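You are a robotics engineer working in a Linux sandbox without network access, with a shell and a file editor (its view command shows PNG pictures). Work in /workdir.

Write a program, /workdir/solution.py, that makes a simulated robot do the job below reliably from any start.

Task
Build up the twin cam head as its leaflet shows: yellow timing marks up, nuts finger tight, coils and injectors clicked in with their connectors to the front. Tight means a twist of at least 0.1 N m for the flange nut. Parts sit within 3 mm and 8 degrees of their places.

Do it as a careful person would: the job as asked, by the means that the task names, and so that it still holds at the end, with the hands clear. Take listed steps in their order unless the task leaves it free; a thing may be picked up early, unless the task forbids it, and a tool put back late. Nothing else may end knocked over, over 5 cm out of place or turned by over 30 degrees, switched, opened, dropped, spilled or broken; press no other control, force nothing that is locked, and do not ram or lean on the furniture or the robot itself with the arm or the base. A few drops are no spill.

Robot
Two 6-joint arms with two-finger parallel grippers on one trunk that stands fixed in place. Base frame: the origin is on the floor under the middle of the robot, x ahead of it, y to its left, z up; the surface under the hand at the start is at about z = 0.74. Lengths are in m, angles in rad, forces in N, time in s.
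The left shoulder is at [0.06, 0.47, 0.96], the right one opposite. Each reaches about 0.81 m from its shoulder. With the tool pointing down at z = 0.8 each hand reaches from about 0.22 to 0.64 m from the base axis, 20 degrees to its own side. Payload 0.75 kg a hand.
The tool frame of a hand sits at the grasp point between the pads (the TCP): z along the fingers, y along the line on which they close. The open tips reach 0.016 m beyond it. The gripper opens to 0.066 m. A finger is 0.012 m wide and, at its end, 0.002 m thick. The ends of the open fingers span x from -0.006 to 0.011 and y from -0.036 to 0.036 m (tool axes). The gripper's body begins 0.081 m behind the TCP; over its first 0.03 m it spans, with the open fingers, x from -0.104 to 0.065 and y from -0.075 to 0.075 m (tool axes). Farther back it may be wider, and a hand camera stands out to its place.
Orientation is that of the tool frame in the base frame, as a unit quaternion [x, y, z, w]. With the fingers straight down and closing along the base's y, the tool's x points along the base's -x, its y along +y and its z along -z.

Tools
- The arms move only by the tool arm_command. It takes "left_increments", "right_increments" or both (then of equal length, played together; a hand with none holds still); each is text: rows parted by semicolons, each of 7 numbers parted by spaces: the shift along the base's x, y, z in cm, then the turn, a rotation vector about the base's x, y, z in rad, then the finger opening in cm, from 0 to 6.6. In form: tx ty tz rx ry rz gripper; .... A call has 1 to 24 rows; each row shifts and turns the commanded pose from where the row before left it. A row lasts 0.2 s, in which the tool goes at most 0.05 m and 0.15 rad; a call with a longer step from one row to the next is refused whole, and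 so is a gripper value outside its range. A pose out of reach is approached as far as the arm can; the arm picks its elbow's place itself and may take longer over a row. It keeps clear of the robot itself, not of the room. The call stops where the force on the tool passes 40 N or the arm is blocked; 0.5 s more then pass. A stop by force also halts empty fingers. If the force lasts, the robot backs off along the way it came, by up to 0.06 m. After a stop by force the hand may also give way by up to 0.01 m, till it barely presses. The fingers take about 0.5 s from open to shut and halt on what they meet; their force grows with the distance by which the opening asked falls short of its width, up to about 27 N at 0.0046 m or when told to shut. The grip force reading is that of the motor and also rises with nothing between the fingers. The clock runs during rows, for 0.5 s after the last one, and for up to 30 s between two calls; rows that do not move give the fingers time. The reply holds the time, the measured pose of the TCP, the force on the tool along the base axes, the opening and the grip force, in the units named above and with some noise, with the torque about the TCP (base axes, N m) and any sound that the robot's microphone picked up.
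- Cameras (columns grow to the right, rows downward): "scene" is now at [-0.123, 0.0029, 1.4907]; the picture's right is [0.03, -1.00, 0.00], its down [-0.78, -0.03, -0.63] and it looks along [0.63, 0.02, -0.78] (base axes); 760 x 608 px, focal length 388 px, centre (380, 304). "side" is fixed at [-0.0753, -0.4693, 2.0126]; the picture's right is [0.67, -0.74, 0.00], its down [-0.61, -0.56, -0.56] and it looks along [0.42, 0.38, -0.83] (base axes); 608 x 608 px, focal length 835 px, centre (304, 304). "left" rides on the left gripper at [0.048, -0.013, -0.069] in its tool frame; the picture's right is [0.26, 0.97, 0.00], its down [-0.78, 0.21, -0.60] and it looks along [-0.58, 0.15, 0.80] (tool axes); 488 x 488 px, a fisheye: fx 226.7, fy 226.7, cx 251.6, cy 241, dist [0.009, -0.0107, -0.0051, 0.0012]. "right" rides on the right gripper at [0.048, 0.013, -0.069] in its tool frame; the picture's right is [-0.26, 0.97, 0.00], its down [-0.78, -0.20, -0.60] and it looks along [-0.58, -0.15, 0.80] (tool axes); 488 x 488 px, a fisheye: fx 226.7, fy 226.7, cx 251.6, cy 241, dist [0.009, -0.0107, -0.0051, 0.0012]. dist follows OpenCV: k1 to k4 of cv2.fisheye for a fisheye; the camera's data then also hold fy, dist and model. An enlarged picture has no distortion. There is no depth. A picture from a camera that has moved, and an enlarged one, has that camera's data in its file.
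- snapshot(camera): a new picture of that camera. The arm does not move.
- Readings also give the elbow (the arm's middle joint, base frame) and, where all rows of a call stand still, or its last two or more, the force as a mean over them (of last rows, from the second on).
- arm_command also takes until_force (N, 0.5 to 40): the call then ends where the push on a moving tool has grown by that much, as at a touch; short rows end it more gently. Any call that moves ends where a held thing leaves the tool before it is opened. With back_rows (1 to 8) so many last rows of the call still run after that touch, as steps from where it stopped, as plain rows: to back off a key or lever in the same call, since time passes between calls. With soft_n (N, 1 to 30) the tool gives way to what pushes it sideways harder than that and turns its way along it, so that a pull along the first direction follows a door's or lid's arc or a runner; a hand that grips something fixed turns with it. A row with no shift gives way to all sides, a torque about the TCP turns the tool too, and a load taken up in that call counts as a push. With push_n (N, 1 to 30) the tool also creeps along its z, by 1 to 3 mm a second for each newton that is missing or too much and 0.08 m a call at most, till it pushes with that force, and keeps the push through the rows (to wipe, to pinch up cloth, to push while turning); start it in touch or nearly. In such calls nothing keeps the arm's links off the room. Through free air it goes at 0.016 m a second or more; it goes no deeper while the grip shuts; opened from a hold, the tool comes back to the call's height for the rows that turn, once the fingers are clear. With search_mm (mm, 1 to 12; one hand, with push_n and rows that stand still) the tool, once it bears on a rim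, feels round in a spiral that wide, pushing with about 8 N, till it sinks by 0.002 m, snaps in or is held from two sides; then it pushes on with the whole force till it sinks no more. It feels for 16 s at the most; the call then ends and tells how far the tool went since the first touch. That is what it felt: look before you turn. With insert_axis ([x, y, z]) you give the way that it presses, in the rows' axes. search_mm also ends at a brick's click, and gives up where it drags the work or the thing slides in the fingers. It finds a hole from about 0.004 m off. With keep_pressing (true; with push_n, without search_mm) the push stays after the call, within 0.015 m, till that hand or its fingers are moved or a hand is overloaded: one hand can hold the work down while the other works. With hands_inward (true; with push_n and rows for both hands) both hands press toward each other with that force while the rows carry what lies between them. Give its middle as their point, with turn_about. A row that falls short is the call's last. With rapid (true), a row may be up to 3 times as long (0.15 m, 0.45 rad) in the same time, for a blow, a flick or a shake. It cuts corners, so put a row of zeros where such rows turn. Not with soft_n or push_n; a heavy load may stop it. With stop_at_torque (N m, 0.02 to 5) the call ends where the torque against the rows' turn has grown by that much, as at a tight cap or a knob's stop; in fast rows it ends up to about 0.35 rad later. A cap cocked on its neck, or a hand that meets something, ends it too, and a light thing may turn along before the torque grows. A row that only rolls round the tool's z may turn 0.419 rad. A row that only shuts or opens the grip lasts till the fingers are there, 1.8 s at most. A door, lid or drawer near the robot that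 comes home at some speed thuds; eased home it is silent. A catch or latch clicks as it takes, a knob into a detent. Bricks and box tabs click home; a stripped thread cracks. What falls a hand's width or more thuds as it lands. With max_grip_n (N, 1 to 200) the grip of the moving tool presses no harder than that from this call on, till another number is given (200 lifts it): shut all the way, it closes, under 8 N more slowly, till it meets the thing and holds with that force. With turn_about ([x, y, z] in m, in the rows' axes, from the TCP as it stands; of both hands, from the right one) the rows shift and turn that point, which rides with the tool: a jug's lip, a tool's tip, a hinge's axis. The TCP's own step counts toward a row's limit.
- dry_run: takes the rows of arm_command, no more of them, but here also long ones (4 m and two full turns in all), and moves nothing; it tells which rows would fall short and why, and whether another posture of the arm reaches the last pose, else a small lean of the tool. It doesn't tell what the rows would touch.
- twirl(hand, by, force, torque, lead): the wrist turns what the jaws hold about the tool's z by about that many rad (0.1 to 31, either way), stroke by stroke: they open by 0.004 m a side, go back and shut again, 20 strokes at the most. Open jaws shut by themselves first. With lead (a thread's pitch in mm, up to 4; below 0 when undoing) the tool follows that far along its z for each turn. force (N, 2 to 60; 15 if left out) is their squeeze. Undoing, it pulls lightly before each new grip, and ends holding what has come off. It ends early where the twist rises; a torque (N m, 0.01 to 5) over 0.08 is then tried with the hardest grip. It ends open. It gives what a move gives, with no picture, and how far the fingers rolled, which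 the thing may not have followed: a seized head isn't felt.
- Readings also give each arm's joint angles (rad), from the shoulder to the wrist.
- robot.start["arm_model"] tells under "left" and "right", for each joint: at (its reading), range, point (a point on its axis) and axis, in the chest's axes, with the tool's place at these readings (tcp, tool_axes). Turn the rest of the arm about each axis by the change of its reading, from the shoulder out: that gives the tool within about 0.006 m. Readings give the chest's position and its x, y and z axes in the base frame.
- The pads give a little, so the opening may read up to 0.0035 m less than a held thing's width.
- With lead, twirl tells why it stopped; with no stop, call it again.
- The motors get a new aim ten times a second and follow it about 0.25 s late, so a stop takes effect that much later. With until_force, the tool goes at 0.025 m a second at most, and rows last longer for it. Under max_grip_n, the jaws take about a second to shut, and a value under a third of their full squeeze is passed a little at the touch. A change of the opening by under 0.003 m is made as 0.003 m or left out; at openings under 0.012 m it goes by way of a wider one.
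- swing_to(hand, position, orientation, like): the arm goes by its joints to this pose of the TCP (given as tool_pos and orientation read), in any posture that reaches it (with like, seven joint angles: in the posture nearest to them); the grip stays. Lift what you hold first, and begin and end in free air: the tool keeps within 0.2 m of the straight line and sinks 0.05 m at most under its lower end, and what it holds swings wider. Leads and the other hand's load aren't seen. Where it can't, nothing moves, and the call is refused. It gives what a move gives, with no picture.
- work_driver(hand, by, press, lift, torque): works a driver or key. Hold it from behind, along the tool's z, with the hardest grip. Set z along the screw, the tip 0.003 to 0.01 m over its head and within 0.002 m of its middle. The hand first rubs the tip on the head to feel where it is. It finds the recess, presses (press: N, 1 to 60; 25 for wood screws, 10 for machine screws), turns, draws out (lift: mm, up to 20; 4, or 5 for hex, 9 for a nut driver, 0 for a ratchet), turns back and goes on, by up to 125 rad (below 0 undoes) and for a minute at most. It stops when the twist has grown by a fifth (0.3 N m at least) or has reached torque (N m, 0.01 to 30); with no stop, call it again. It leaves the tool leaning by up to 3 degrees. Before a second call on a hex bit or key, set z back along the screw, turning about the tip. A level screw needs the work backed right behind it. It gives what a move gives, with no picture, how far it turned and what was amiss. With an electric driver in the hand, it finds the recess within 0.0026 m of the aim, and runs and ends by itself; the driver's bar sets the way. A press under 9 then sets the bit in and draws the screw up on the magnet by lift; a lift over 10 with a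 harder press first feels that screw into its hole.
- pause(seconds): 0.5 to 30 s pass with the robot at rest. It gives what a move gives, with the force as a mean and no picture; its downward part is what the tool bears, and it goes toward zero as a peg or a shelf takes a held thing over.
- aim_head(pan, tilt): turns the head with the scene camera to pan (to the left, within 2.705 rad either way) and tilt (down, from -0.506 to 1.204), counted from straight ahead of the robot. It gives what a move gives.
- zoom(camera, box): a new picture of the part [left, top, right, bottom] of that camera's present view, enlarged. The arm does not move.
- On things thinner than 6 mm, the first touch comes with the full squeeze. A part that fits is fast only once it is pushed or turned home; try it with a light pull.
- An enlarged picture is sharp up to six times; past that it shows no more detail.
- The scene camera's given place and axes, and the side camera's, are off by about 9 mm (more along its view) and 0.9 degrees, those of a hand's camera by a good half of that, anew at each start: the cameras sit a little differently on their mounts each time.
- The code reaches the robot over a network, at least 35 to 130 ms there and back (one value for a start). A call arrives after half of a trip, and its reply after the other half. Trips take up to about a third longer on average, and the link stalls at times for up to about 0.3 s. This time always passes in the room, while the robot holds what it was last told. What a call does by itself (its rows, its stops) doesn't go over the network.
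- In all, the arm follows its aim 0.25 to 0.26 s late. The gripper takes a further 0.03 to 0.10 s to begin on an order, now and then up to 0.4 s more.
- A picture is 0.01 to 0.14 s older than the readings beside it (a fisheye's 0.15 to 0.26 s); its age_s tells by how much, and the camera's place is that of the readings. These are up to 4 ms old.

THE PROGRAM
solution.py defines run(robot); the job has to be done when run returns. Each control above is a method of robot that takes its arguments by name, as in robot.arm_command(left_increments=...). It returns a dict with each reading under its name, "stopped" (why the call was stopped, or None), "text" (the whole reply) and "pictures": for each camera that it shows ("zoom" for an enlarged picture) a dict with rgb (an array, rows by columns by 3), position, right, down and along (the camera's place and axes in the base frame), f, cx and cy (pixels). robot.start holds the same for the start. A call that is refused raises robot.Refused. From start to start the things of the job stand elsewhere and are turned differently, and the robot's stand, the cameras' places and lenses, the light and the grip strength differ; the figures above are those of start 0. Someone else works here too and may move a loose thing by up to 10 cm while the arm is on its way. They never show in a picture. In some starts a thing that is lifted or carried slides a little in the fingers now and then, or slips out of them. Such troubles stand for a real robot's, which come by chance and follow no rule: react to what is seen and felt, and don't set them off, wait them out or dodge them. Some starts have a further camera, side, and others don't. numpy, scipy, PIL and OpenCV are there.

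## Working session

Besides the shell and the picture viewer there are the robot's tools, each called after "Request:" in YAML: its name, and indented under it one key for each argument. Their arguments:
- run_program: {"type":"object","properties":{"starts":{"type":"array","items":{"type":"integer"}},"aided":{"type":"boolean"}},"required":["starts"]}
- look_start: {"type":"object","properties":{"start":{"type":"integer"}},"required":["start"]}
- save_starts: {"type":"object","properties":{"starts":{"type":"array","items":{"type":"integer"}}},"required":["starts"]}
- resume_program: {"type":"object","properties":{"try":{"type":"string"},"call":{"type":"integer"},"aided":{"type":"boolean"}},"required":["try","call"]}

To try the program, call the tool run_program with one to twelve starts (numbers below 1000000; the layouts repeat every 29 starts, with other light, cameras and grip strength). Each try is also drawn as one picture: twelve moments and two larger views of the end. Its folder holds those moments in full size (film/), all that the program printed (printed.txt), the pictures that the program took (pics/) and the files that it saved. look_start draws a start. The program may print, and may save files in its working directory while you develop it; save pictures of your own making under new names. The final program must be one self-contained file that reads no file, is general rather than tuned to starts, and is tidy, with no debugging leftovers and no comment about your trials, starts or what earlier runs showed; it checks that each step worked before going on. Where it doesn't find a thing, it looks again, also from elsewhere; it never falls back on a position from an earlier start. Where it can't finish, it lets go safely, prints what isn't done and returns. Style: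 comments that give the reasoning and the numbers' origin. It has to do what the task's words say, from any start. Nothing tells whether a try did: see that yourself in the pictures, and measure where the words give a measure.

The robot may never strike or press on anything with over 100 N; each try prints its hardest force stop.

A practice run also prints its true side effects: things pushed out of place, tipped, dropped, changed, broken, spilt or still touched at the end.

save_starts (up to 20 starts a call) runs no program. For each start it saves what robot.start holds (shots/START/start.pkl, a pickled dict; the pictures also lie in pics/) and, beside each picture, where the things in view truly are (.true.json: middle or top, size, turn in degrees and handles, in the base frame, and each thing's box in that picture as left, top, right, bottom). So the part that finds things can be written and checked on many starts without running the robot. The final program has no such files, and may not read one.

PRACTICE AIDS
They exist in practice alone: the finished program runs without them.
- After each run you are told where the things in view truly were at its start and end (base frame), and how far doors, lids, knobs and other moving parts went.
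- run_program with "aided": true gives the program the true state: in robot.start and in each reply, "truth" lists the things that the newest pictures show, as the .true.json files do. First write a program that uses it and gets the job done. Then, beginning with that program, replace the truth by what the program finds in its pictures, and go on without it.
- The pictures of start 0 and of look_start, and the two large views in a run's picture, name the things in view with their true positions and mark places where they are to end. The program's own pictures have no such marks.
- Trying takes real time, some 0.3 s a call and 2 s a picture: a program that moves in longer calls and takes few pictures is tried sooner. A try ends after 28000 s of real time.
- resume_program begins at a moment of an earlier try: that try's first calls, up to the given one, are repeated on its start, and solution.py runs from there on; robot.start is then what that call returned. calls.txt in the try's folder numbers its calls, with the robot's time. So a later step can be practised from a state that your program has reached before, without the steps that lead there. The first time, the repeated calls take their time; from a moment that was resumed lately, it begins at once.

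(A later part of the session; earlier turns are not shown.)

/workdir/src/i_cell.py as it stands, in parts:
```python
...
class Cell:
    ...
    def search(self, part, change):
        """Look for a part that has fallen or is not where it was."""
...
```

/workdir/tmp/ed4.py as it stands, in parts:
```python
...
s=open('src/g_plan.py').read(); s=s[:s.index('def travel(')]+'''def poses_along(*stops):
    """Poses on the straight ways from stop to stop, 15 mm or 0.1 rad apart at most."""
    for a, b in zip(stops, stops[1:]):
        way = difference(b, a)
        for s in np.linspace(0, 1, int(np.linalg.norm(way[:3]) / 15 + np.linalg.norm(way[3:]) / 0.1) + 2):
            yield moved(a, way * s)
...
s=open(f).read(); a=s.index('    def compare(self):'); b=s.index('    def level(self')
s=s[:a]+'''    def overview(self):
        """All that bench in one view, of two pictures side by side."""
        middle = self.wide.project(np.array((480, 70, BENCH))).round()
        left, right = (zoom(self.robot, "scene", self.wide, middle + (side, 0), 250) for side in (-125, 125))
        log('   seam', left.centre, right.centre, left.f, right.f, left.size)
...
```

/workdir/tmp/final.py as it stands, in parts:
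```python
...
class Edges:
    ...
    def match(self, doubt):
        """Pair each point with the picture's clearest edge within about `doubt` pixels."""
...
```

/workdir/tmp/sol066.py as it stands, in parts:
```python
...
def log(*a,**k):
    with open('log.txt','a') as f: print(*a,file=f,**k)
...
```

```bash
cd /workdir; for s in 83 53 46 48 49; do rm -rf runs/078_start$s/pics; done; python3 - <<'E'
import glob,re,itertools
for p in sorted(glob.glob('runs/078_*/log.txt')):
    out=[];k=0
    for l in open(p):
        m=re.match(r'== checkpoint s(\d+)',l)
        if m: k=int(m.group(1))+1
        if l.startswith('TROUBLE'): out.append('%d:%s'%(k,l[8:].strip().replace('the ','')[:34]))
        if 'limit at' in l: out.append('%d:STOP%s'%(k,re.search(r'at (\d+) N',l).group(1)))
    print(p[14:-8],'; '.join(a+(' x%d'%n if n>1 else '') for a,n in ((a,len(list(g))) for a,g in itertools.groupby(out))))
E
for s in 55 44; do awk '/checkpoint s06/{n++} n==1' runs/078_start$s/log.txt | grep -v "guess\|sighted\|seam" | cut -c1-170 | head -22; echo; done
```

```text
105 10:bridge is not where it was; 12:left arm is at end of its reach; 12:forced; 12:STOP55; 12:left arm was stopped on its way; 12:STOP55; 12:left arm was stopped on its way; 12:STOP64; 12:left arm was stopped on its way; 12:STOP45; 12:left arm was stopped on its way; 12:STOP40; 12:left arm was stopped on its way; 12:STOP47; 12:left arm was stopped on its way; 12:nut has slid in fingers; 12:nut slipped out of fingers; 12:nut is not on its stud; 12:nut is nowhere to be seen; 12:nut is not on its stud; 12:nut is nowhere to be seen; 14:forced
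44 7:tappet slipped out of fingers; 7:no hand can get at tappet; 7:tappet is nowhere to be seen x12; 11:bridge slipped out of fingers; 12:forced; 14:forced
46 12:forced; 12:nut has slid in fingers; 12:nut slipped out of fingers; 14:forced
48 12:forced; 14:forced
49 12:forced; 14:forced
50 8:camshaft slipped out of fingers; 11:bridge is not where it was; 12:forced; 12:nut has slid in fingers x3; 14:forced; 16:injector slipped out of fingers; 17:STOP40; 17:left arm was stopped on its way
53 12:forced; 12:STOP40; 14:forced
55 7:tappet slipped out of fingers; 7:tappet is nowhere to be seen x13; 8:camshaft slipped out of fingers; 8:camshaft is not where it was; 12:forced; 14:forced
83 9:STOP40; 9:left arm was stopped on its way; 9:STOP40; 9:left arm was stopped on its way; 12:forced; 14:forced
== checkpoint s06 call 285
===== fit_tappet [-45.  62.  71.] attempt 0 t 470.6 call 285
 grasp tappet left merit 0.85 tool [ 0.17  0.   -0.98] [ 1.58  0.   15.28]
 grasp tappet left merit 0.85 tool [ 0.17  0.   -0.98] [ 1.58  0.   15.28]
 grasp tappet left merit 1.00 tool [ 0.17  0.   -0.98] [ 1.58  0.   15.28]
  [v023]  look tappet marks 0.9 part 0.85 0.83 [-0.09  0.27 -0.06 -0.1   0.12  0.  ] hand [ 0.34 -0.15 -0.24 -0.02 -0.03 -0.02]
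  at [ 0.09 -0.17  1.28  0.   -1.13  0.43]
  grip 26.5 [-0.12 -0.21  0.93 -0.05 -1.06  0.42] 31.2
  lifted [ 0.76 -0.35 24.88 -0.06 -1.07  0.37] [ 0.5  0.  -4.7] t 494.8 call 298
   LOST tappet [520.74 485.58 899.63  -0.13   0.21   0.73] stopped in row 6 (left hand): the held thing left the tool; the commanded pose is now the measured one thud t 4
TROUBLE the tappet slipped out of the fingers 
===== fit_tappet [-45.  62.  71.] attempt 1 t 498.1 call 299
   changed tappet [519.77 486.55 755.1 ] 0.74
== checkpoint case302 call 302
   [site311]   trials 0.04 0.10 0.02 0.04 0.01 0.02 0.06 0.03
  [v024]   site [511.13 484.42 754.  ] 33 -> 0.00 [514.58 484.64 748.01] lean 48
   [site322]   trials 0.04 0.01 0.04 0.02 0.03 0.11 0.02 0.02
  [v025]   site [519.77 486.55 755.1 ] 20 -> 0.00 [511.53 485.61 750.08] lean 87
   [site334]   trials 0.04 0.05 0.01 0.01 0.04 0.00 0.02 0.00
  [v026]   site [519.77 486.55 754.  ] 140 -> 0.00 [645.72 475.12 764.1 ] lean 92
  not found tappet 0.00 True [519.77 486.55 755.1 ] z [0. 0. 1.] 
TROUBLE the tappet is nowhere to be seen 

== checkpoint s06 call 293
===== fit_tappet [-45.  62.  71.] attempt 0 t 501.1 call 293
 grasp tappet left merit 0.85 tool [ 0.17  0.   -0.98] [ 1.58  0.   15.28]
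 grasp tappet left merit 0.85 tool [ 0.17  0.   -0.98] [ 1.58  0.   15.28]
 grasp tappet left merit 1.00 tool [ 0.17  0.   -0.98] [ 1.58  0.   15.28]
  [v023]  look tappet marks 0.88 part 0.86 0.89 [-0.12  0.38  0.13 -0.09 -0.03 -0.  ] hand [ 0.19 -0.02 -0.32 -0.04 -0.1   0.01]
  at [ 0.39 -0.31  1.23 -0.19  0.51 -0.17]
  grip 26.3 [ 0.1  -0.34  1.21 -0.19  0.69 -0.22] 32.5
  lifted [ 0.6  -0.26 25.06 -0.18  1.17 -0.21] [-0.9  0.3 -4.6] t 527.8 call 307
   LOST tappet [526.15 473.16 860.26   0.2    0.23  -0.54] stopped in row 4 (left hand): the held thing left the tool; the commanded pose is now the measured one None t 5
TROUBLE the tappet slipped out of the fingers 
===== fit_tappet [-45.  62.  71.] attempt 1 t 530.6 call 308
   changed tappet [524.79 472.99 755.28] 0.91
== checkpoint case311 call 311
   [site320]   trials 0.09 0.03 0.03 0.04 0.02 0.02 0.01 0.04
  [v024]   site [520.68 476.61 754.  ] 39 -> 0.00 [524.13 476.4  750.2 ] lean 85
   [site331]   trials 0.08 0.02 0.02 0.02 0.10 0.01 0.02 0.02
  [v025]   site [524.79 472.99 755.28] 20 -> 0.00 [521.56 473.56 751.36] lean 86
   [site343]   trials 0.04 0.00 0.04 0.46 0.03 0.00 0.00 0.05
  [v026]   site [524.79 472.99 754.  ] 140 -> 0.46 [515.15 418.68 742.92] lean 118
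  FOUND tappet 0.46 True [515.15 418.68 742.92] z [-0.88  0.   -0.47] 
 grasp tappet left merit 0.85 tool [ 0.17  0.   -0.98] [ 1.58  0.   15.28]
```

```bash
cd /workdir && sed -n 82,112p src/g_plan.py; sed -n 176,272p src/i_cell.py; grep -n "NEAREST" src/*.py | cut -c1-190
```

```text
def poses_along(*stops):
    """Poses on the straight ways from stop to stop, 15 mm or 0.1 rad apart at most."""
    for a, b in zip(stops, stops[1:]):
        way = difference(b, a)
        for s in np.linspace(0, 1, int(np.linalg.norm(way[:3]) / 15 + np.linalg.norm(way[3:]) / 0.1) + 2):
            yield moved(a, way * s)


def travel(arm, goal, obstacles):
    """Up, across and down to the goal, no higher than clears the obstacles.  Where the wrist would
    come straight or run into its stop on the straight way across, the joints turn evenly instead."""
    def clear(*stops):
        return all(clearance(apply(T, points), obstacles) > 12 for T in poses_along(*stops))

    points = hand_points(arm, max(arm.width, arm.opening))
    if arm.held:
        points = np.vstack([points, skin(arm.held)])
    start, obstacles = arm.hand.T, [b for b in obstacles if b is not arm.held]
    for height in np.arange(min(start[2, 3], goal[2, 3]), 1100, 15):
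        stops = [within_reach(arm, shift(z=height - T[2, 3]) @ T) if T[2, 3] < height else T for T in (start, goal)]
        if clear(*stops):
            eases, ends = [ease(arm, T) for T in poses_along(*stops)], [posture(arm, T) for T in stops]
            if min(eases) < min(0.35, eases[0], eases[-1]) - 0.05 and all(q is not None for q in ends):
                between = np.linspace(*ends, int(np.ptp(ends, axis=0).max() / 0.6) + 3)[1:-1]
                stops[1:1] = [arm.calibration.predict(q)[0] for q in between]
            if len(stops) == 2 or clear(*stops):
                break
    arm.go(*[T for T in stops if T is not start and T is not goal], goal)
    def find(self, wanted):
        """Make sure of a part's place, and of those of the other waiting parts wherever the picture has changed."""
        self.park(self.left, self.right)
        overview, waiting = self.scene.overview(), [part for part in self.parts() if not part.placed]
        changes = {before: Change(before, overview) for before in {part.before for part in waiting}}
        for part in waiting:
            share = np.mean(changes[part.before].at(skin(part)) > 12)
            if share > 0.1: log('   changed', part.name, part.centre, '%.2f' % share)
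            if share > 0.4 or (part is wanted and part not in self.marks):
                part.fallen = part.fallen or part.misses > 0 or not self.spot(part)
            if not part.fallen and np.linalg.norm(part.centre - part.origin) < 4:
                part.before = overview
        dump_case(self, wanted, overview)     # DEV
        for part in sorted(waiting, key=lambda part: -part.reach):
            if part.fallen:
                self.search(part, changes[part.before])
        if wanted.fallen:
            raise Trouble(f"the {wanted.name} is nowhere to be seen")

    def sites(self, part, change, others):
        """Points near which the part may be, and how near: on the lines of sight along which something has changed,
        wherever these pass just over a surface; where something like it stands; and below where it was last seen."""
        def surfaces(line):
            line = line[(gaps(line, others) < 16) & (gaps(line, others) > 0)]
            while len(line):
                yield line[0]
                line = line[line[:, 2] > line[0, 2] + part.rise + 12]

        last, eye, heights = part.centre, self.scene.camera.T[:3, 3], BENCH + np.arange(14, 160, 4)
        found = [(130, last, 20)]
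        for pixel, half in change.patches():
            line = draw_to(change.view.on_level(pixel, BENCH), eye, heights)
            emptied = np.linalg.norm(draw_to(line[0], eye, part.origin[2]) - part.origin) < half
            for k, point in enumerate(surfaces(line[~hidden(line, eye, others)])):
                if self.allowed(point) and half < 250:
                    unlikely = np.linalg.norm((point - last)[:2]) + 100 * (emptied + k + (half < 0.5 * part.reach))
                    found.append((unlikely, point, abs(half - 0.7 * part.reach) + 15))
        yield from [site[1:] for site in sorted(found, key=lambda site: site[0])[:6]]
        self.park(self.left, self.right)
        if part.stances and self.discover(self.scene.tiles(), part, others):
            yield part.centre, 15
        below = np.array([(*last[:2], z) for z in heights])
        yield from [(point, 120) for point in surfaces(below) if point[2] > BENCH + 40][:1] + [(below[0], 140)]

    def views_of(self, middle, reach, others):
        """The scene camera's view of all within that reach of a point, and two from a hand, from other sides."""
        def worth(hand):
            eye = apply(hand, arm.camera.T[:3, 3])
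            apart = min(np.linalg.norm(unit(eye - middle) - unit(view.camera.T[:3, 3] - middle)) for view in views)
            return min(apart, 0.8) - np.mean(hidden(ring, eye, others))

        def keep(view):
            view.camera = Body("camera", view.camera.world)
            views.append(view)

        self.park(self.left, self.right)
        views, arm, far = [], self.left if middle[1] > 0 else self.right, np.clip(2.2 * reach, 200, 320)
        keep(self.scene.view(middle, reach + 30))
        ring = np.vstack([polygon(middle, radius, 8) for radius in (0.2 * reach, 0.5 * reach)])
        # The point is to show a little beyond the fingertips, where the open fingers hide the least.
        back = shift(*far * np.array((0.2, 0, -1)) - arm.camera.T[:3, 3])
        hands = [pose(middle, aim(arm.kinematics.bearing(middle) + turned * DEG, tilt * DEG)) @ back
                 for turned in range(-100, 101, 20) for tilt in (-25, -10, 5, 15, 25, 35, 45)]
        hands = [T for T in hands
                 if self.merit(arm, T, 66, others, 0) > 0.25 and clearance(apply(T, hand_points(arm, 66)), others) > 15]
        for _ in range(2 * bool(hands)):
            arm.opening = 66
            travel(arm, max(hands, key=worth), others)
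            wide = arm.snapshot()
            if fit := sight(arm, self.marks, wide):
                arm.seen(fit.covariance[arm.hand])
            span = 2 * wide.f * (reach + 10) / far      # beyond 235 px a zoom shows less than the fisheye
            keep(arm.zoom(wide, wide.project(middle), span) if span < 235 else wide)
        return views

    def search(self, part, change):
        """Look for a part that has fallen or is not where it was."""
        self.mark(part, False)
        others = self.others(*[b for b in self.parts() if b.fallen])
        best = last = Trial(0, 0, part.T)
        for middle, loose in self.sites(part, change, others):
            views, part.T = self.views_of(middle, loose + part.reach, others), last.T
            dump_site(self, part, views, middle, loose)     # DEV
            if len(views) > 1:
                trial = recognise(views, part, middle, loose, others)
                part.T = trial.T; show(Fit(views, [part], {}, others, (1,)), 'find_' + part.name)     # DEV
                log('   site', middle, '%.0f' % loose, '-> %.2f' % trial.quality, part.centre, 'lean %.0f' % (lean_of(part.T) / DEG))
                best = max(best, trial, key=lambda trial: trial.quality)
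            if best.quality > part.plain + 0.05:
                break
        part.fallen = best.quality < part.plain - 0.1
        part.T = last.T if part.fallen else best.T
        part.settle(others)
        log('  not found' if part.fallen else '  FOUND', part.name, '%.2f' % best.quality, part.askew, part.centre, 'z', part.T[:3, 2], truth_of(self, part))

    # -- picking and placing

src/g_plan.py:6:NEAREST, FARTHEST = 200.0, 740.0    # the hands reach the bench between these x
src/j_job.py:11:        return NEAREST < point[0] < FARTHEST and (not self.things or np.linalg.norm((point - self.head.T[:3, 3])[:2]) < 660)
```

```bash
cd /workdir && ls && wc -l src/*.py && df -h . | tail -1 && ls runs | tail -30
```

```text
__pycache__
an1.py
an10.py
an11.py
an12.py
an13.py
an14.py
an15.py
an2.py
an3.py
an4.py
an5.py
an6.py
an7.py
an8.py
an9.py
ansl.py
calls.py
cases
dev.py
dumpcases.py
ep.py
evlook.py
exp
f.sh
fin.py
fitnut.py
l.sh
lg.sh
lg2.sh
lg3.sh
lib0.py
logwrap.py
m0.py
m1.py
m2.py
m3.py
m4.py
m5.py
m6.py
m7.py
m8.py
m9.py
mk.sh
montage.py
mos.py
nutend.py
old
pics
pm.py
replay.py
rp.py
runs
s1.py
s2.py
s3.py
shots
solution.py
src
st.py
st1.py
st2.py
start0
sub.py
t1.py
t2.py
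t3.py
t4.py
t5.py
tmp
   102 src/a_geom.py
   375 src/b_vision.py
   199 src/c_shapes.py
    58 src/d_kin.py
   426 src/e_arm.py
    66 src/f_look.py
   109 src/g_plan.py
   124 src/g_survey.py
    87 src/g_tumble.py
   222 src/h_parts.py
   477 src/i_cell.py
   331 src/j_job.py
    18 src/z_run.py
  2594 total
/dev/vda        252G   35G   47G  43% /
071_start18
072_start18
073_start22
073_start23
073_start24
073_start25
073_start26
073_start27
073_start28
073_start45
073_start47
076_start16
076_start24
076_start25
076_start26
076_start27
076_start51
076_start54
076_start57
076_start76
077_start25
078_start105
078_start44
078_start46
078_start48
078_start49
078_start50
078_start53
078_start55
078_start83
```

```bash
cd /workdir && cat src/i_cell.py
```

```text
# ---------------------------------------------------------------- handling

def backed(hand, by):
    """The hand drawn back from a grasp: upwards as far as the fingers' faces let it."""
    return shift(*by * unit(Z - hand[2, 1] * hand[:3, 1])) @ hand


class Cell:
    """The two arms, the scene camera and all that is known to stand on the bench."""

    def __init__(self, robot):
        self.robot = robot
        self.left, self.right = Arm(robot, "left"), Arm(robot, "right")
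        self.setbacks = (Trouble, robot.Refused, ValueError)        # the last from a fit that has nothing to go by
        self.scene = None
        self.things = []        # everything that a hand must keep clear of
        self.marks = []         # those of them whose places are sure enough to steer by

    def others(self, *parts):
        return [b for b in self.things if b not in parts and b.parent is None]

    def parts(self):
        return [b for b in self.things if isinstance(b, Part)]

    def mark(self, part, sure):
        self.marks = [b for b in self.marks if b is not part] + [part] * sure

    def park(self, *arms):
        """To the side, where the arm hides nothing of the kit and is out of the other's way."""
        for arm in arms:
            side = 1 if arm is self.left else -1
            goal = pose((270, 30 + side * 590, 980), aim(0))
            if np.linalg.norm(difference(goal, arm.hand.T)[:3]) > 40:
                travel(arm, goal, self.others())

    # -- choosing poses

    def merit(self, arm, hand, opening, obstacles, rise=30):
        """1 for a pose that is easy to reach and has 4 mm of room, less for a worse one."""
        askew = abs(wrap(arm.kinematics.bearing(hand[:3, 3]) - azimuth_of(hand)))
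        if askew > 140 * DEG:
            return -9.0
        least = min(ease(arm, shift(z=z) @ hand) for z in {0, rise})
        if least > 0:
            room = clearance(apply(hand, hand_points(arm, opening)), obstacles, 4) / 4
            least = least * room if room > 0 else room
        return least - 0.1 * askew * abs(least)

    def merit_at(self, arm, part, T, grasp, opening=None, rise=30):
        near = [b for b in self.others(part) if np.linalg.norm(b.T[:3, 3] - T[:3, 3]) < 330]
        return self.merit(arm, T @ grasp, opening or part.opening - 3, near + [Body("", T, part.shape)], rise)

    def best_turn(self, arm, part, T, grasp):
        """The best of the ways to have the part at T in this grasp, and its merit."""
        merits = [self.merit_at(arm, part, T @ S, grasp) for S in part.turns]
        return T @ part.turns[np.argmax(merits)], max(merits)

    def best_grasp(self, arm, part, places, grasps):
        """The grasp that serves best at all these places of the part; earlier ones are preferred."""
        best, choice = -np.inf, None
        for k, grasp in enumerate(grasps):
            worst = np.inf
            for T in places:
                if worst > best:
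                    worst = min(worst, self.best_turn(arm, part, T, grasp)[1] - 0.15 * k / len(grasps))
            if worst > best:
                best, choice = worst, grasp
        if grasps: log(' grasp', part.name, arm.side, 'merit %.2f' % best, 'tool', choice[:3, 2], choice[:3, 3])
        return choice, best

    def free_spot(self, arm, part):
        """A spot on the bench with room for the part: from the right hand about equally near both shoulders,
        from the left hand near its own, where it tilts the farthest either way."""
        middle = np.array((340, 0) if arm is self.right else (390, 340))
        spots = sorted(itertools.product(range(-60, 81, 20), range(-80, 81, 20)), key=np.linalg.norm)
        points, others = skin(Body("", part.on_bench(turn(part.stage_yaw * Z)), part.shape)), self.others(part)
        return max(middle + spots, key=lambda spot: clearance(points + (*spot, 0), others, 45, bench=False))

    def resting(self, arm, part, grasp, spot, limit=np.inf):
        """How to put down a part in this grasp: as nearly upright as the hand can, or else on its side with its top
        away from the arm, whence it is the easiest to right.  Returns the degrees still amiss, and the pose."""
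        keel, options = part.keel(grasp), []
        for lean, sign, off in itertools.product(part.leans, (1, -1), range(-180, 180, 20)):
            if part.waists and lean > 45:
                yaw, amiss = arm.kinematics.bearing(np.r_[spot, 0]) + np.pi * (sign < 0), lean + 0.3 * abs(off)
            else:
                yaw, amiss = part.stage_yaw + yaw_of(keel), lean + 0.45 * abs(wrap(off, 360 / len(part.turns)))
            if (lean or sign > 0) and amiss < limit:
                T = turn((yaw + off * DEG) * Z) @ turn(part.pitch * X) @ turn(sign * lean * DEG * Y) @ inv(keel)
                options.append((amiss, T))
        best = (limit, None)
        for amiss, T in sorted(options, key=lambda option: option[0]):
            if amiss < best[0] and (T @ grasp)[2, 2] < -0.5:
                T = part.on_bench(T, spot)
                merit = self.merit_at(arm, part, T, grasp, part.narrow * (lean_of(T) > 0.3))
                if merit > 0.08:
                    best = min(best, (amiss + 50 * max(0, 0.6 - merit), T), key=lambda option: option[0])
        return best

    def approach(self, arm, part, grasp, opening):
        """The least merit on the way into this grasp, at that opening."""
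        least = 1.0
        for back in (0, 12, 28, 50):
            if least > 0:
                least = min(least, self.merit_at(arm, part, part.T, inv(part.T) @ backed(part.T @ grasp, back), opening - 1.5, 0))
        return least

    def righting_move(self, part):
        """The arm, the grasp and the opening that get a part the farthest towards where the left hand can take it.
        In a tight place that counts less than a safe grasp, and after a miss it tries one that is unlike that."""
        grasps = [g for g in part.righting_grasps() if (part.T @ g)[2, 2] < -0.55 and abs((part.T @ g)[2, 1]) < 0.72]
        best, options = (np.inf, None, None), []
        for arm, grasp in itertools.product((self.left, self.right), grasps):
            merit = self.approach(arm, part, grasp, part.narrow)
            if merit > 0.05:
                risk = 150 * max(0, 0.55 - merit) + 30 * (part.T @ grasp)[2, 1] ** 2
                risk += sum(40 / (1 + np.sum((difference(part.T @ grasp, T) / np.repeat((20, 0.3), 3)) ** 2)) for T in part.tried)
                options.append((risk - 2 * np.clip(apply(inv(grasp), part.middle) @ -Z, 0, 3), arm, grasp))
        spots = {arm: self.free_spot(arm, part) for arm in (self.left, self.right)}
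        for risk, arm, grasp in sorted(options, key=lambda option: option[0]):
            if risk < best[0]:
                amiss, T = self.resting(arm, part, grasp, spots[arm], best[0] - risk)
                if T is not None and np.linalg.norm(difference(T, part.T) / np.repeat((30, 0.3), 3)) > 1:
                    best = (risk + amiss, arm, grasp)
        _, arm, grasp = best
        if arm is None:
            raise Trouble(f"no hand can get at the {part.name}")
        log(' righting', part.name, arm.side, '%.0f' % best[0], len(grasps), len(options), 'merit %.2f' % self.approach(arm, part, grasp, part.narrow), 'tool', (part.T @ grasp)[:3, 2], 'closing', (part.T @ grasp)[:3, 1], 'at', grasp[:3, 3], 'lean %.0f' % (lean_of(part.T) / DEG))
        return arm, grasp, max((part.opening, part.narrow), key=lambda opening: self.approach(arm, part, grasp, opening))

    # -- looking

    def look(self, arm, part, doubts):
        """Find the hand and the part anew in the hand's pictures.  Returns how well the part shows."""
        marks = [b for b in self.marks if b is not part]
        wide = arm.snapshot()
        sighted = sight(arm, marks, wide)
        span = 2 * wide.f * (part.reach + 22) / np.linalg.norm(part.centre - arm.camera.world[:3, 3])
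        views = [wide] + ([arm.zoom(wide, wide.project(part.centre), span)] if span < 300 else [])
        obstacles, believed, hand = arm.fingers + self.others(), part.T, arm.hand.T
        doubts = as_covariance(doubts)
        if not sighted and part is not arm.held:        # then the part takes up the hand's error too
            doubts = doubts + level_doubts(part.T, 2, 0)
        tie, doubts = likeliest(views[-1], part, doubts, obstacles)
        free = {part: doubts} | ({arm.hand: arm.calibration.doubt(arm.q) * 4} if sighted else {})
        fit = Fit(views, marks * bool(sighted) + [part], free, obstacles, (2, 1.5, 1, 1), {part: tie})
        show(fit, part.name)
        quality = fit.quality([part], views[-1])
        log('  look', part.name, 'marks', sighted and round(fit.quality(marks), 2), 'part %.2f %.2f' % (quality, fit.quality([part])), six(to_six(inv(believed) @ part.T)), 'hand', six(difference(arm.hand.T, hand)))
        if quality < 0.35:
            part.T = believed
        if sighted:
            arm.seen(fit.covariance[arm.hand])
        return quality

    def discover(self, tiles, part, others):
        """Look all over the bench for a part that stands on it, and tell whether there is one."""
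        plans = [Plan(view, middle, 330, np.clip(part.reach / 18, 1.2, 3)) for view, middle in tiles]
        return locate(plans, [part], part.stances, others, self.allowed) > part.plain - 0.1

    def spot(self, part):
        """Check with the scene camera that the part is about where it was, and make its place exact."""
        view, believed, others = self.scene.view(part.centre, part.reach + 60), part.T, self.others(part)
        doubts = level_doubts(part.T, 3, max(part.lying[5], 0.02) * (part.lying[5] > 0.001), 0.3)
        doubts += as_covariance((0, 0, 0, *part.lying[3:5], 0))
        cast_about([view], [part], part, doubts, others, blurs=(6, 3, 2), tries=1500)
        fit = Fit([view], [part], {part: doubts}, others, (4, 2.5, 1.5, 1, 1), {part: believed})
        show(fit, 'spot_' + part.name)
        log('  spot', part.name, '%.2f' % fit.quality(), six(difference(part.T, believed)))
        if fit.quality() < part.plain:
            part.T = believed
        return fit.quality() >= part.plain

    def find(self, wanted):
        """Make sure of a part's place, and of those of the other waiting parts wherever the picture has changed."""
        self.park(self.left, self.right)
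        overview, waiting = self.scene.overview(), [part for part in self.parts() if not part.placed]
        changes = {before: Change(before, overview) for before in {part.before for part in waiting}}
        for part in waiting:
            share = np.mean(changes[part.before].at(skin(part)) > 12)
            if share > 0.1: log('   changed', part.name, part.centre, '%.2f' % share)
            if share > 0.4 or (part is wanted and part not in self.marks):
                part.fallen = part.fallen or part.misses > 0 or not self.spot(part)
            if not part.fallen and np.linalg.norm(part.centre - part.origin) < 4:
                part.before = overview
        dump_case(self, wanted, overview)     # DEV
        for part in sorted(waiting, key=lambda part: -part.reach):
            if part.fallen:
                self.search(part, changes[part.before])
        if wanted.fallen:
            raise Trouble(f"the {wanted.name} is nowhere to be seen")

    def sites(self, part, change, others):
        """Points near which the part may be, and how near: on the lines of sight along which something has changed,
        wherever these pass just over a surface; where something like it stands; and below where it was last seen."""
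        def surfaces(line):
            line = line[(gaps(line, others) < 16) & (gaps(line, others) > 0)]
            while len(line):
                yield line[0]
                line = line[line[:, 2] > line[0, 2] + part.rise + 12]

        last, eye, heights = part.centre, self.scene.camera.T[:3, 3], BENCH + np.arange(14, 160, 4)
        found = [(130, last, 20)]
        for pixel, half in change.patches():
            line = draw_to(change.view.on_level(pixel, BENCH), eye, heights)
            emptied = np.linalg.norm(draw_to(line[0], eye, part.origin[2]) - part.origin) < half
            for k, point in enumerate(surfaces(line[~hidden(line, eye, others)])):
                if self.allowed(point) and half < 250:
                    unlikely = np.linalg.norm((point - last)[:2]) + 100 * (emptied + k + (half < 0.5 * part.reach))
                    found.append((unlikely, point, abs(half - 0.7 * part.reach) + 15))
        yield from [site[1:] for site in sorted(found, key=lambda site: site[0])[:6]]
        self.park(self.left, self.right)
        if part.stances and self.discover(self.scene.tiles(), part, others):
            yield part.centre, 15
        below = np.array([(*last[:2], z) for z in heights])
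        yield from [(point, 120) for point in surfaces(below) if point[2] > BENCH + 40][:1] + [(below[0], 140)]

    def views_of(self, middle, reach, others):
        """The scene camera's view of all within that reach of a point, and two from a hand, from other sides."""
        def worth(hand):
            eye = apply(hand, arm.camera.T[:3, 3])
            apart = min(np.linalg.norm(unit(eye - middle) - unit(view.camera.T[:3, 3] - middle)) for view in views)
            return min(apart, 0.8) - np.mean(hidden(ring, eye, others))

        def keep(view):
            view.camera = Body("camera", view.camera.world)
            views.append(view)

        self.park(self.left, self.right)
        views, arm, far = [], self.left if middle[1] > 0 else self.right, np.clip(2.2 * reach, 200, 320)
        keep(self.scene.view(middle, reach + 30))
        ring = np.vstack([polygon(middle, radius, 8) for radius in (0.2 * reach, 0.5 * reach)])
        # The point is to show a little beyond the fingertips, where the open fingers hide the least.
        back = shift(*far * np.array((0.2, 0, -1)) - arm.camera.T[:3, 3])
        hands = [pose(middle, aim(arm.kinematics.bearing(middle) + turned * DEG, tilt * DEG)) @ back
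                 for turned in range(-100, 101, 20) for tilt in (-25, -10, 5, 15, 25, 35, 45)]
        hands = [T for T in hands
                 if self.merit(arm, T, 66, others, 0) > 0.25 and clearance(apply(T, hand_points(arm, 66)), others) > 15]
        for _ in range(2 * bool(hands)):
            arm.opening = 66
            travel(arm, max(hands, key=worth), others)
            wide = arm.snapshot()
            if fit := sight(arm, self.marks, wide):
                arm.seen(fit.covariance[arm.hand])
            span = 2 * wide.f * (reach + 10) / far      # beyond 235 px a zoom shows less than the fisheye
            keep(arm.zoom(wide, wide.project(middle), span) if span < 235 else wide)
        return views

    def search(self, part, change):
        """Look for a part that has fallen or is not where it was."""
        self.mark(part, False)
        others = self.others(*[b for b in self.parts() if b.fallen])
        best = last = Trial(0, 0, part.T)
        for middle, loose in self.sites(part, change, others):
            views, part.T = self.views_of(middle, loose + part.reach, others), last.T
            dump_site(self, part, views, middle, loose)     # DEV
            if len(views) > 1:
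                trial = recognise(views, part, middle, loose, others)
                part.T = trial.T; show(Fit(views, [part], {}, others, (1,)), 'find_' + part.name)     # DEV
                log('   site', middle, '%.0f' % loose, '-> %.2f' % trial.quality, part.centre, 'lean %.0f' % (lean_of(part.T) / DEG))
                best = max(best, trial, key=lambda trial: trial.quality)
            if best.quality > part.plain + 0.05:
                break
        part.fallen = best.quality < part.plain - 0.1
        part.T = last.T if part.fallen else best.T
        part.settle(others)
        log('  not found' if part.fallen else '  FOUND', part.name, '%.2f' % best.quality, part.askew, part.centre, 'z', part.T[:3, 2], truth_of(self, part))

    # -- picking and placing

    def pick(self, arm, part, grasp, opening):
        """Take the part in this grasp and lift it clear, unless a close look shows that it lies otherwise."""
        self.mark(part, False)
        arm.opening, planned = opening, part.T @ grasp
        part.tried += (planned,)
        travel(arm, backed(planned, 28), self.others())
        if self.look(arm, part, part.doubts()) < 0.4 and not part.misses:       # after a miss, three views have just shown it
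            raise Trouble(f"the {part.name} is not where it was")
        goal = part.T @ grasp
        if np.linalg.norm(difference(goal, planned) / np.repeat((8, 8 * DEG), 3)) > 1:
            part.tried = part.tried[:-1]
            return
        arm.go(backed(goal, 14), pace=8)
        arm.sink(np.zeros(3), goal[:3, 3], 1.3, back=unit(backed(goal, 1)[:3, 3] - goal[:3, 3]), tries=7)
        log('  at', six(difference(arm.hand.T, goal)))
        if np.linalg.norm(difference(arm.hand.T, goal)[:3]) > max(3.5, part.widths[0] / 5 * (not part.ready)):
            self.let_go(arm, opening)
            raise Trouble(f"the fingers do not get to the {part.name}")
        arm.grip(0)
        log('  grip %.1f' % arm.width, six(difference(arm.hand.T, goal)), arm.reply[arm.side + '_grip_force'])
        if not min(part.widths) - 3.5 < arm.width < max(part.widths) + 1.5:     # the pads give up to 3.5 mm
            self.let_go(arm, opening)
            raise Trouble(f"the fingers missed the {part.name}")
        part.home, part.misses, part.tried = part.T, 0, ()
        part.attach(arm.hand)
        part.T[1, 3] -= apply(part.T, grasp[:3, 3])[1]      # the fingers centre what they hold
        arm.held = part
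        if part.weight:
            arm.bear(part.weight)
        arm.go(shift(z=25) @ arm.hand.T, pace=8, free=False)
        log('  lifted', six(difference(arm.hand.T, goal)), arm.force, 't', arm.reply['t'], 'call', self.robot.n)

    def let_go(self, arm, opening, lengthwise=False):
        """Open the fingers and draw them back: upwards, or along their length where something overhangs them."""
        part, arm.held = arm.held, None
        if part:
            if part.weight:
                arm.bear(0)
            part.attach(None)
        arm.grip(opening)
        arm.go(within_reach(arm, arm.hand.T @ shift(z=-55) if lengthwise else backed(arm.hand.T, 28)), pace=10)

    def set_down(self, arm, T):
        """Lower the held part to that pose on the bench, till it bears."""
        part = arm.held
        travel(arm, shift(z=14) @ T @ inv(part.T), self.others())
        self.look(arm, part, part.gripped)
        arm.go(shift(z=10) @ T @ inv(part.T), pace=8)
        stalls = 0
        for _ in range(9):
            height = part.world[2, 3] - T[2, 3]
            arm.slide(part.T[:3, 3], (0, 0, -np.clip(height - 3, 3, 6)), upright=1, free=False)
            log('   lower', six(difference(part.world, T)), arm.force[2])
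            stalls = stalls + 1 if part.world[2, 3] - T[2, 3] > height - 0.8 else 0
            if stalls > (height > 4):       # higher up, one stall may be the joints' friction
                break
        if part.world[2, 3] - T[2, 3] > 9:      # the lowest thing, a nut, is 13 mm high
            self.things.append(Body("something", pose((*part.centre[:2], BENCH)), lump_shape()))
            raise Trouble(f"something is in the way of the {part.name}")

    def put_down(self, arm):
        """Put what the hand holds on the bench, as nearly upright as it can."""
        part = arm.held
        if part.weight > 3:     # the shoulder can lift that much only nearer to itself
            arm.go(shift(x=min(0, 480 - part.centre[0]), z=10) @ arm.hand.T, pace=10)
        amiss, T = self.resting(arm, part, inv(part.T), self.free_spot(arm, part))
        if part.ready and part.fetch and amiss > 10:        # a flat grasp does better where the right hand leaves things
            farther = self.resting(arm, part, inv(part.T), self.free_spot(self.right, part), amiss - 10)[1]
            T = T if farther is None else farther
        if T is None:
            raise Trouble(f"there is no way to put the {part.name} down")
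        log(' put down', part.name, '%.0f' % amiss, T[:3, 3], 'lean %.0f' % (lean_of(T) / DEG), 'tool', (T @ inv(part.T))[:3, 2])
        self.set_down(arm, T)
        T = pose((*part.world[:2, 3], T[2, 3]), T[:3, :3])
        self.let_go(arm, part.narrow if lean_of(T) > 0.3 else part.opening, lengthwise=bool(part.length))
        part.T, part.askew, part.fallen = T, False, lean_of(T) > 8 * DEG or bool(part.length)      # a tall one may topple

    def take(self, part, places, grasps):
        """Get the part into the left hand, in a grasp that will also do at those places.  Where it can't, the
        right hand fetches the part, or a hand puts it down in a better way."""
        enough = min(self.best_grasp(self.left, part, places, grasps)[1], 0.45) - 0.25     # some seats are tight in any grasp
        for moves in range(8):
            if part is self.left.held:
                return
            grasp, merit = self.best_grasp(self.left, part, [part.T, *places], grasps)
            least = 0.1 if moves or not part.fetch else 0.6     # rather than stretch for it, have it fetched
            if merit > enough and self.best_grasp(self.left, part, [part.T], grasps)[1] > least:
                part.T = self.best_turn(self.left, part, part.T, grasp)[0]
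                self.park(self.right)
                part.ready = True
                self.pick(self.left, part, grasp, part.opening)
                continue
            spot = part.on_bench(turn(part.stage_yaw * Z) @ turn(part.pitch * X), self.free_spot(self.right, part))
            arm, (grasp, merit) = self.right, self.best_grasp(self.right, part, [part.T, spot], part.fetch)
            if merit > 0:
                part.T, opening = self.best_turn(arm, part, part.T, grasp)[0], part.opening
            else:
                arm, grasp, opening = self.righting_move(part)
            self.park(self.right if arm is self.left else self.left)
            part.ready = False
            self.pick(arm, part, grasp, opening)
            if arm.held:
                self.put_down(arm)
                self.find(part)
        raise Trouble(f"no hand can get at the {part.name}")

    def enter(self, arm, points, rims, depth, within):
        """Lower these points of the held part through these rims, that deep.  A part that stops
        short is lifted out again: pushing on would only skid it or wedge it."""
        local = apply(arm.held.T, points)
        arm.sink(local, rims, within, above=1.8)
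        misses = np.reshape(rims - apply(arm.hand.T, local), (-1, 3))
        log('   poised', -misses.ravel())
        if misses[:, 2].max() < -6 or np.linalg.norm(misses[:, :2].mean(0)) > 2:
            return False
        stuck = 0
        for _ in range(9):
            before = misses[:, 2].mean()
            if before > depth:
                return True
            if stuck > 2 or (stuck and before < 0.5):
                break
            if stuck:       # caught in the mouth, on an edge
                arm.press(local.reshape(-1, 3).mean(0), 2 + stuck, 1.5 * stuck)
            else:
                misses[:, :2] *= 0.6
                misses[:, 2] = -min(max(4, 3.5 - before), max(depth + 2 - before, 3))
                arm.slide(local, misses, free=False, pace=6 if depth > 2 else 2)        # a shallow way ends in a knock
            misses = np.reshape(rims - apply(arm.hand.T, local), (-1, 3))
            log('   press' if stuck else '   down', -misses.ravel(), arm.force[2])
            stuck = stuck + 1 if misses[:, 2].mean() < before + 0.7 else 0
        return misses[:, 2].mean() > depth

    def check_grip(self, arm, doubts):
        """Find the held part anew.  If it has slid too far (1.5 degrees count as 1 mm), it needs a fresh grasp."""
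        part, before = arm.held, arm.held.T
        self.look(arm, part, doubts)
        if np.linalg.norm(to_six(inv(before) @ part.T)[:5] / (1, 1, 1, 1.5 * DEG, 1.5 * DEG)) > part.leeway:
            part.ready = False
            raise Trouble(f"the {part.name} has slid in the fingers")

    def put_in(self, arm, mouth, points, depth, doubts, within=0.7):
        """Bring the held part to the pose where these points of it meet their rims, and on by that depth."""
        part, outwards = arm.held, unit((mouth[:3, 3] - arm.kinematics.shoulder) * (1, 1, 0))
        travel(arm, shift(z=14) @ mouth @ inv(part.T), self.others())
        # A touch at the rim skids outwards, which leads in only from the near side.  That is also the
        # direction in which the camera is the least sure, so further tries spread along it.
        for beyond in (-0.25, 0.2, -0.7, 0.6):
            self.check_grip(arm, doubts)
            for height in (10, 8, 6):       # the shifts that follow leave the turn as it is
                arm.go(shift(z=height) @ mouth @ inv(part.T), pace=8)
                log('  go miss', six(difference(part.world, shift(z=height) @ mouth)))
                if np.linalg.norm(difference(part.world, mouth)[3:]) < 0.6 * DEG:
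                    break
            done = self.enter(arm, points, apply(mouth, points) + beyond * outwards, depth, within)
            log('  ENTER', done, six(difference(part.world, mouth)), 'call', self.robot.n)
            if done:
                return
            arm.go(shift(z=14) @ mouth @ inv(part.T), pace=5, free=False)
        raise Trouble(f"the {part.name} does not go in")

    def push_down(self, arm, part, forces):
        """Press on the part's top with the shut fingertips."""
        bearing = arm.kinematics.bearing(part.top) / DEG
        goal = max((hold(part.top, tilt, bearing + turned) for turned in (0, -20, 20) for tilt in (32, 40, 24)),
                   key=lambda T: min(self.merit(arm, shift(z=4) @ T, 0, self.others()), 0.8))
        arm.opening = 0
        travel(arm, shift(z=10) @ goal, self.others())
        arm.sink(np.zeros(3), goal[:3, 3], 1.0, above=2)
        for _ in range(3):
            before = arm.hand.T[2, 3]
            arm.slide(np.zeros(3), (0, 0, -2.5), free=False)
            if before - arm.hand.T[2, 3] < 1:
                break
        arm.snap_in(4 * X, forces)
        arm.go(within_reach(arm, backed(arm.hand.T, 30)), pace=8, free=False)
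        arm.grip(36)

    def inspect(self, arm, part, T, doubts):
        """How far off that pose the part shows: from where the hand is, and then from other sides."""
        for turned in (None, 0, 30, -30, 10):
            part.T = T
            if turned is not None:
                azimuth = arm.kinematics.bearing(part.centre) + turned * DEG
                sights = [pose(part.top, aim(azimuth, tilt * DEG)) @ shift(z=-back)
                          for back in (30, 50) for tilt in (35, 45, 25, 55)]
                arm.opening = 36
                travel(arm, max(sights, key=lambda T: min(self.merit(arm, T, 44, self.others(), 0), 0.6)), self.others())
            if np.linalg.norm(arm.hand.T[:3, 3] - part.top) < 80 and self.look(arm, part, doubts) > 0.4:
                yield difference(part.T, T)

    def check_seated(self, arm, part, seat, doubts, proud=2.2):
        """Look that the part lies in its seat; from then on it serves as a mark.  One that has caught
        on the way down is given a push, and failing that it has to be picked up again."""
        pushed = False
        for miss in self.inspect(arm, part, seat, doubts):
            log('  SEATED?', part.name, six(miss))
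            if np.linalg.norm(miss[:2]) < 2 and -3 < miss[2] < proud and np.linalg.norm(miss[3:]) < 6 * DEG:
                part.T = seat
                return self.mark(part, True)
            if not pushed and np.linalg.norm(miss[:2]) < 2.5:
                self.push_down(arm, part, (4, 7))
                pushed = True
        part.placed = False
        raise Trouble(f"the {part.name} is not in its seat")
```

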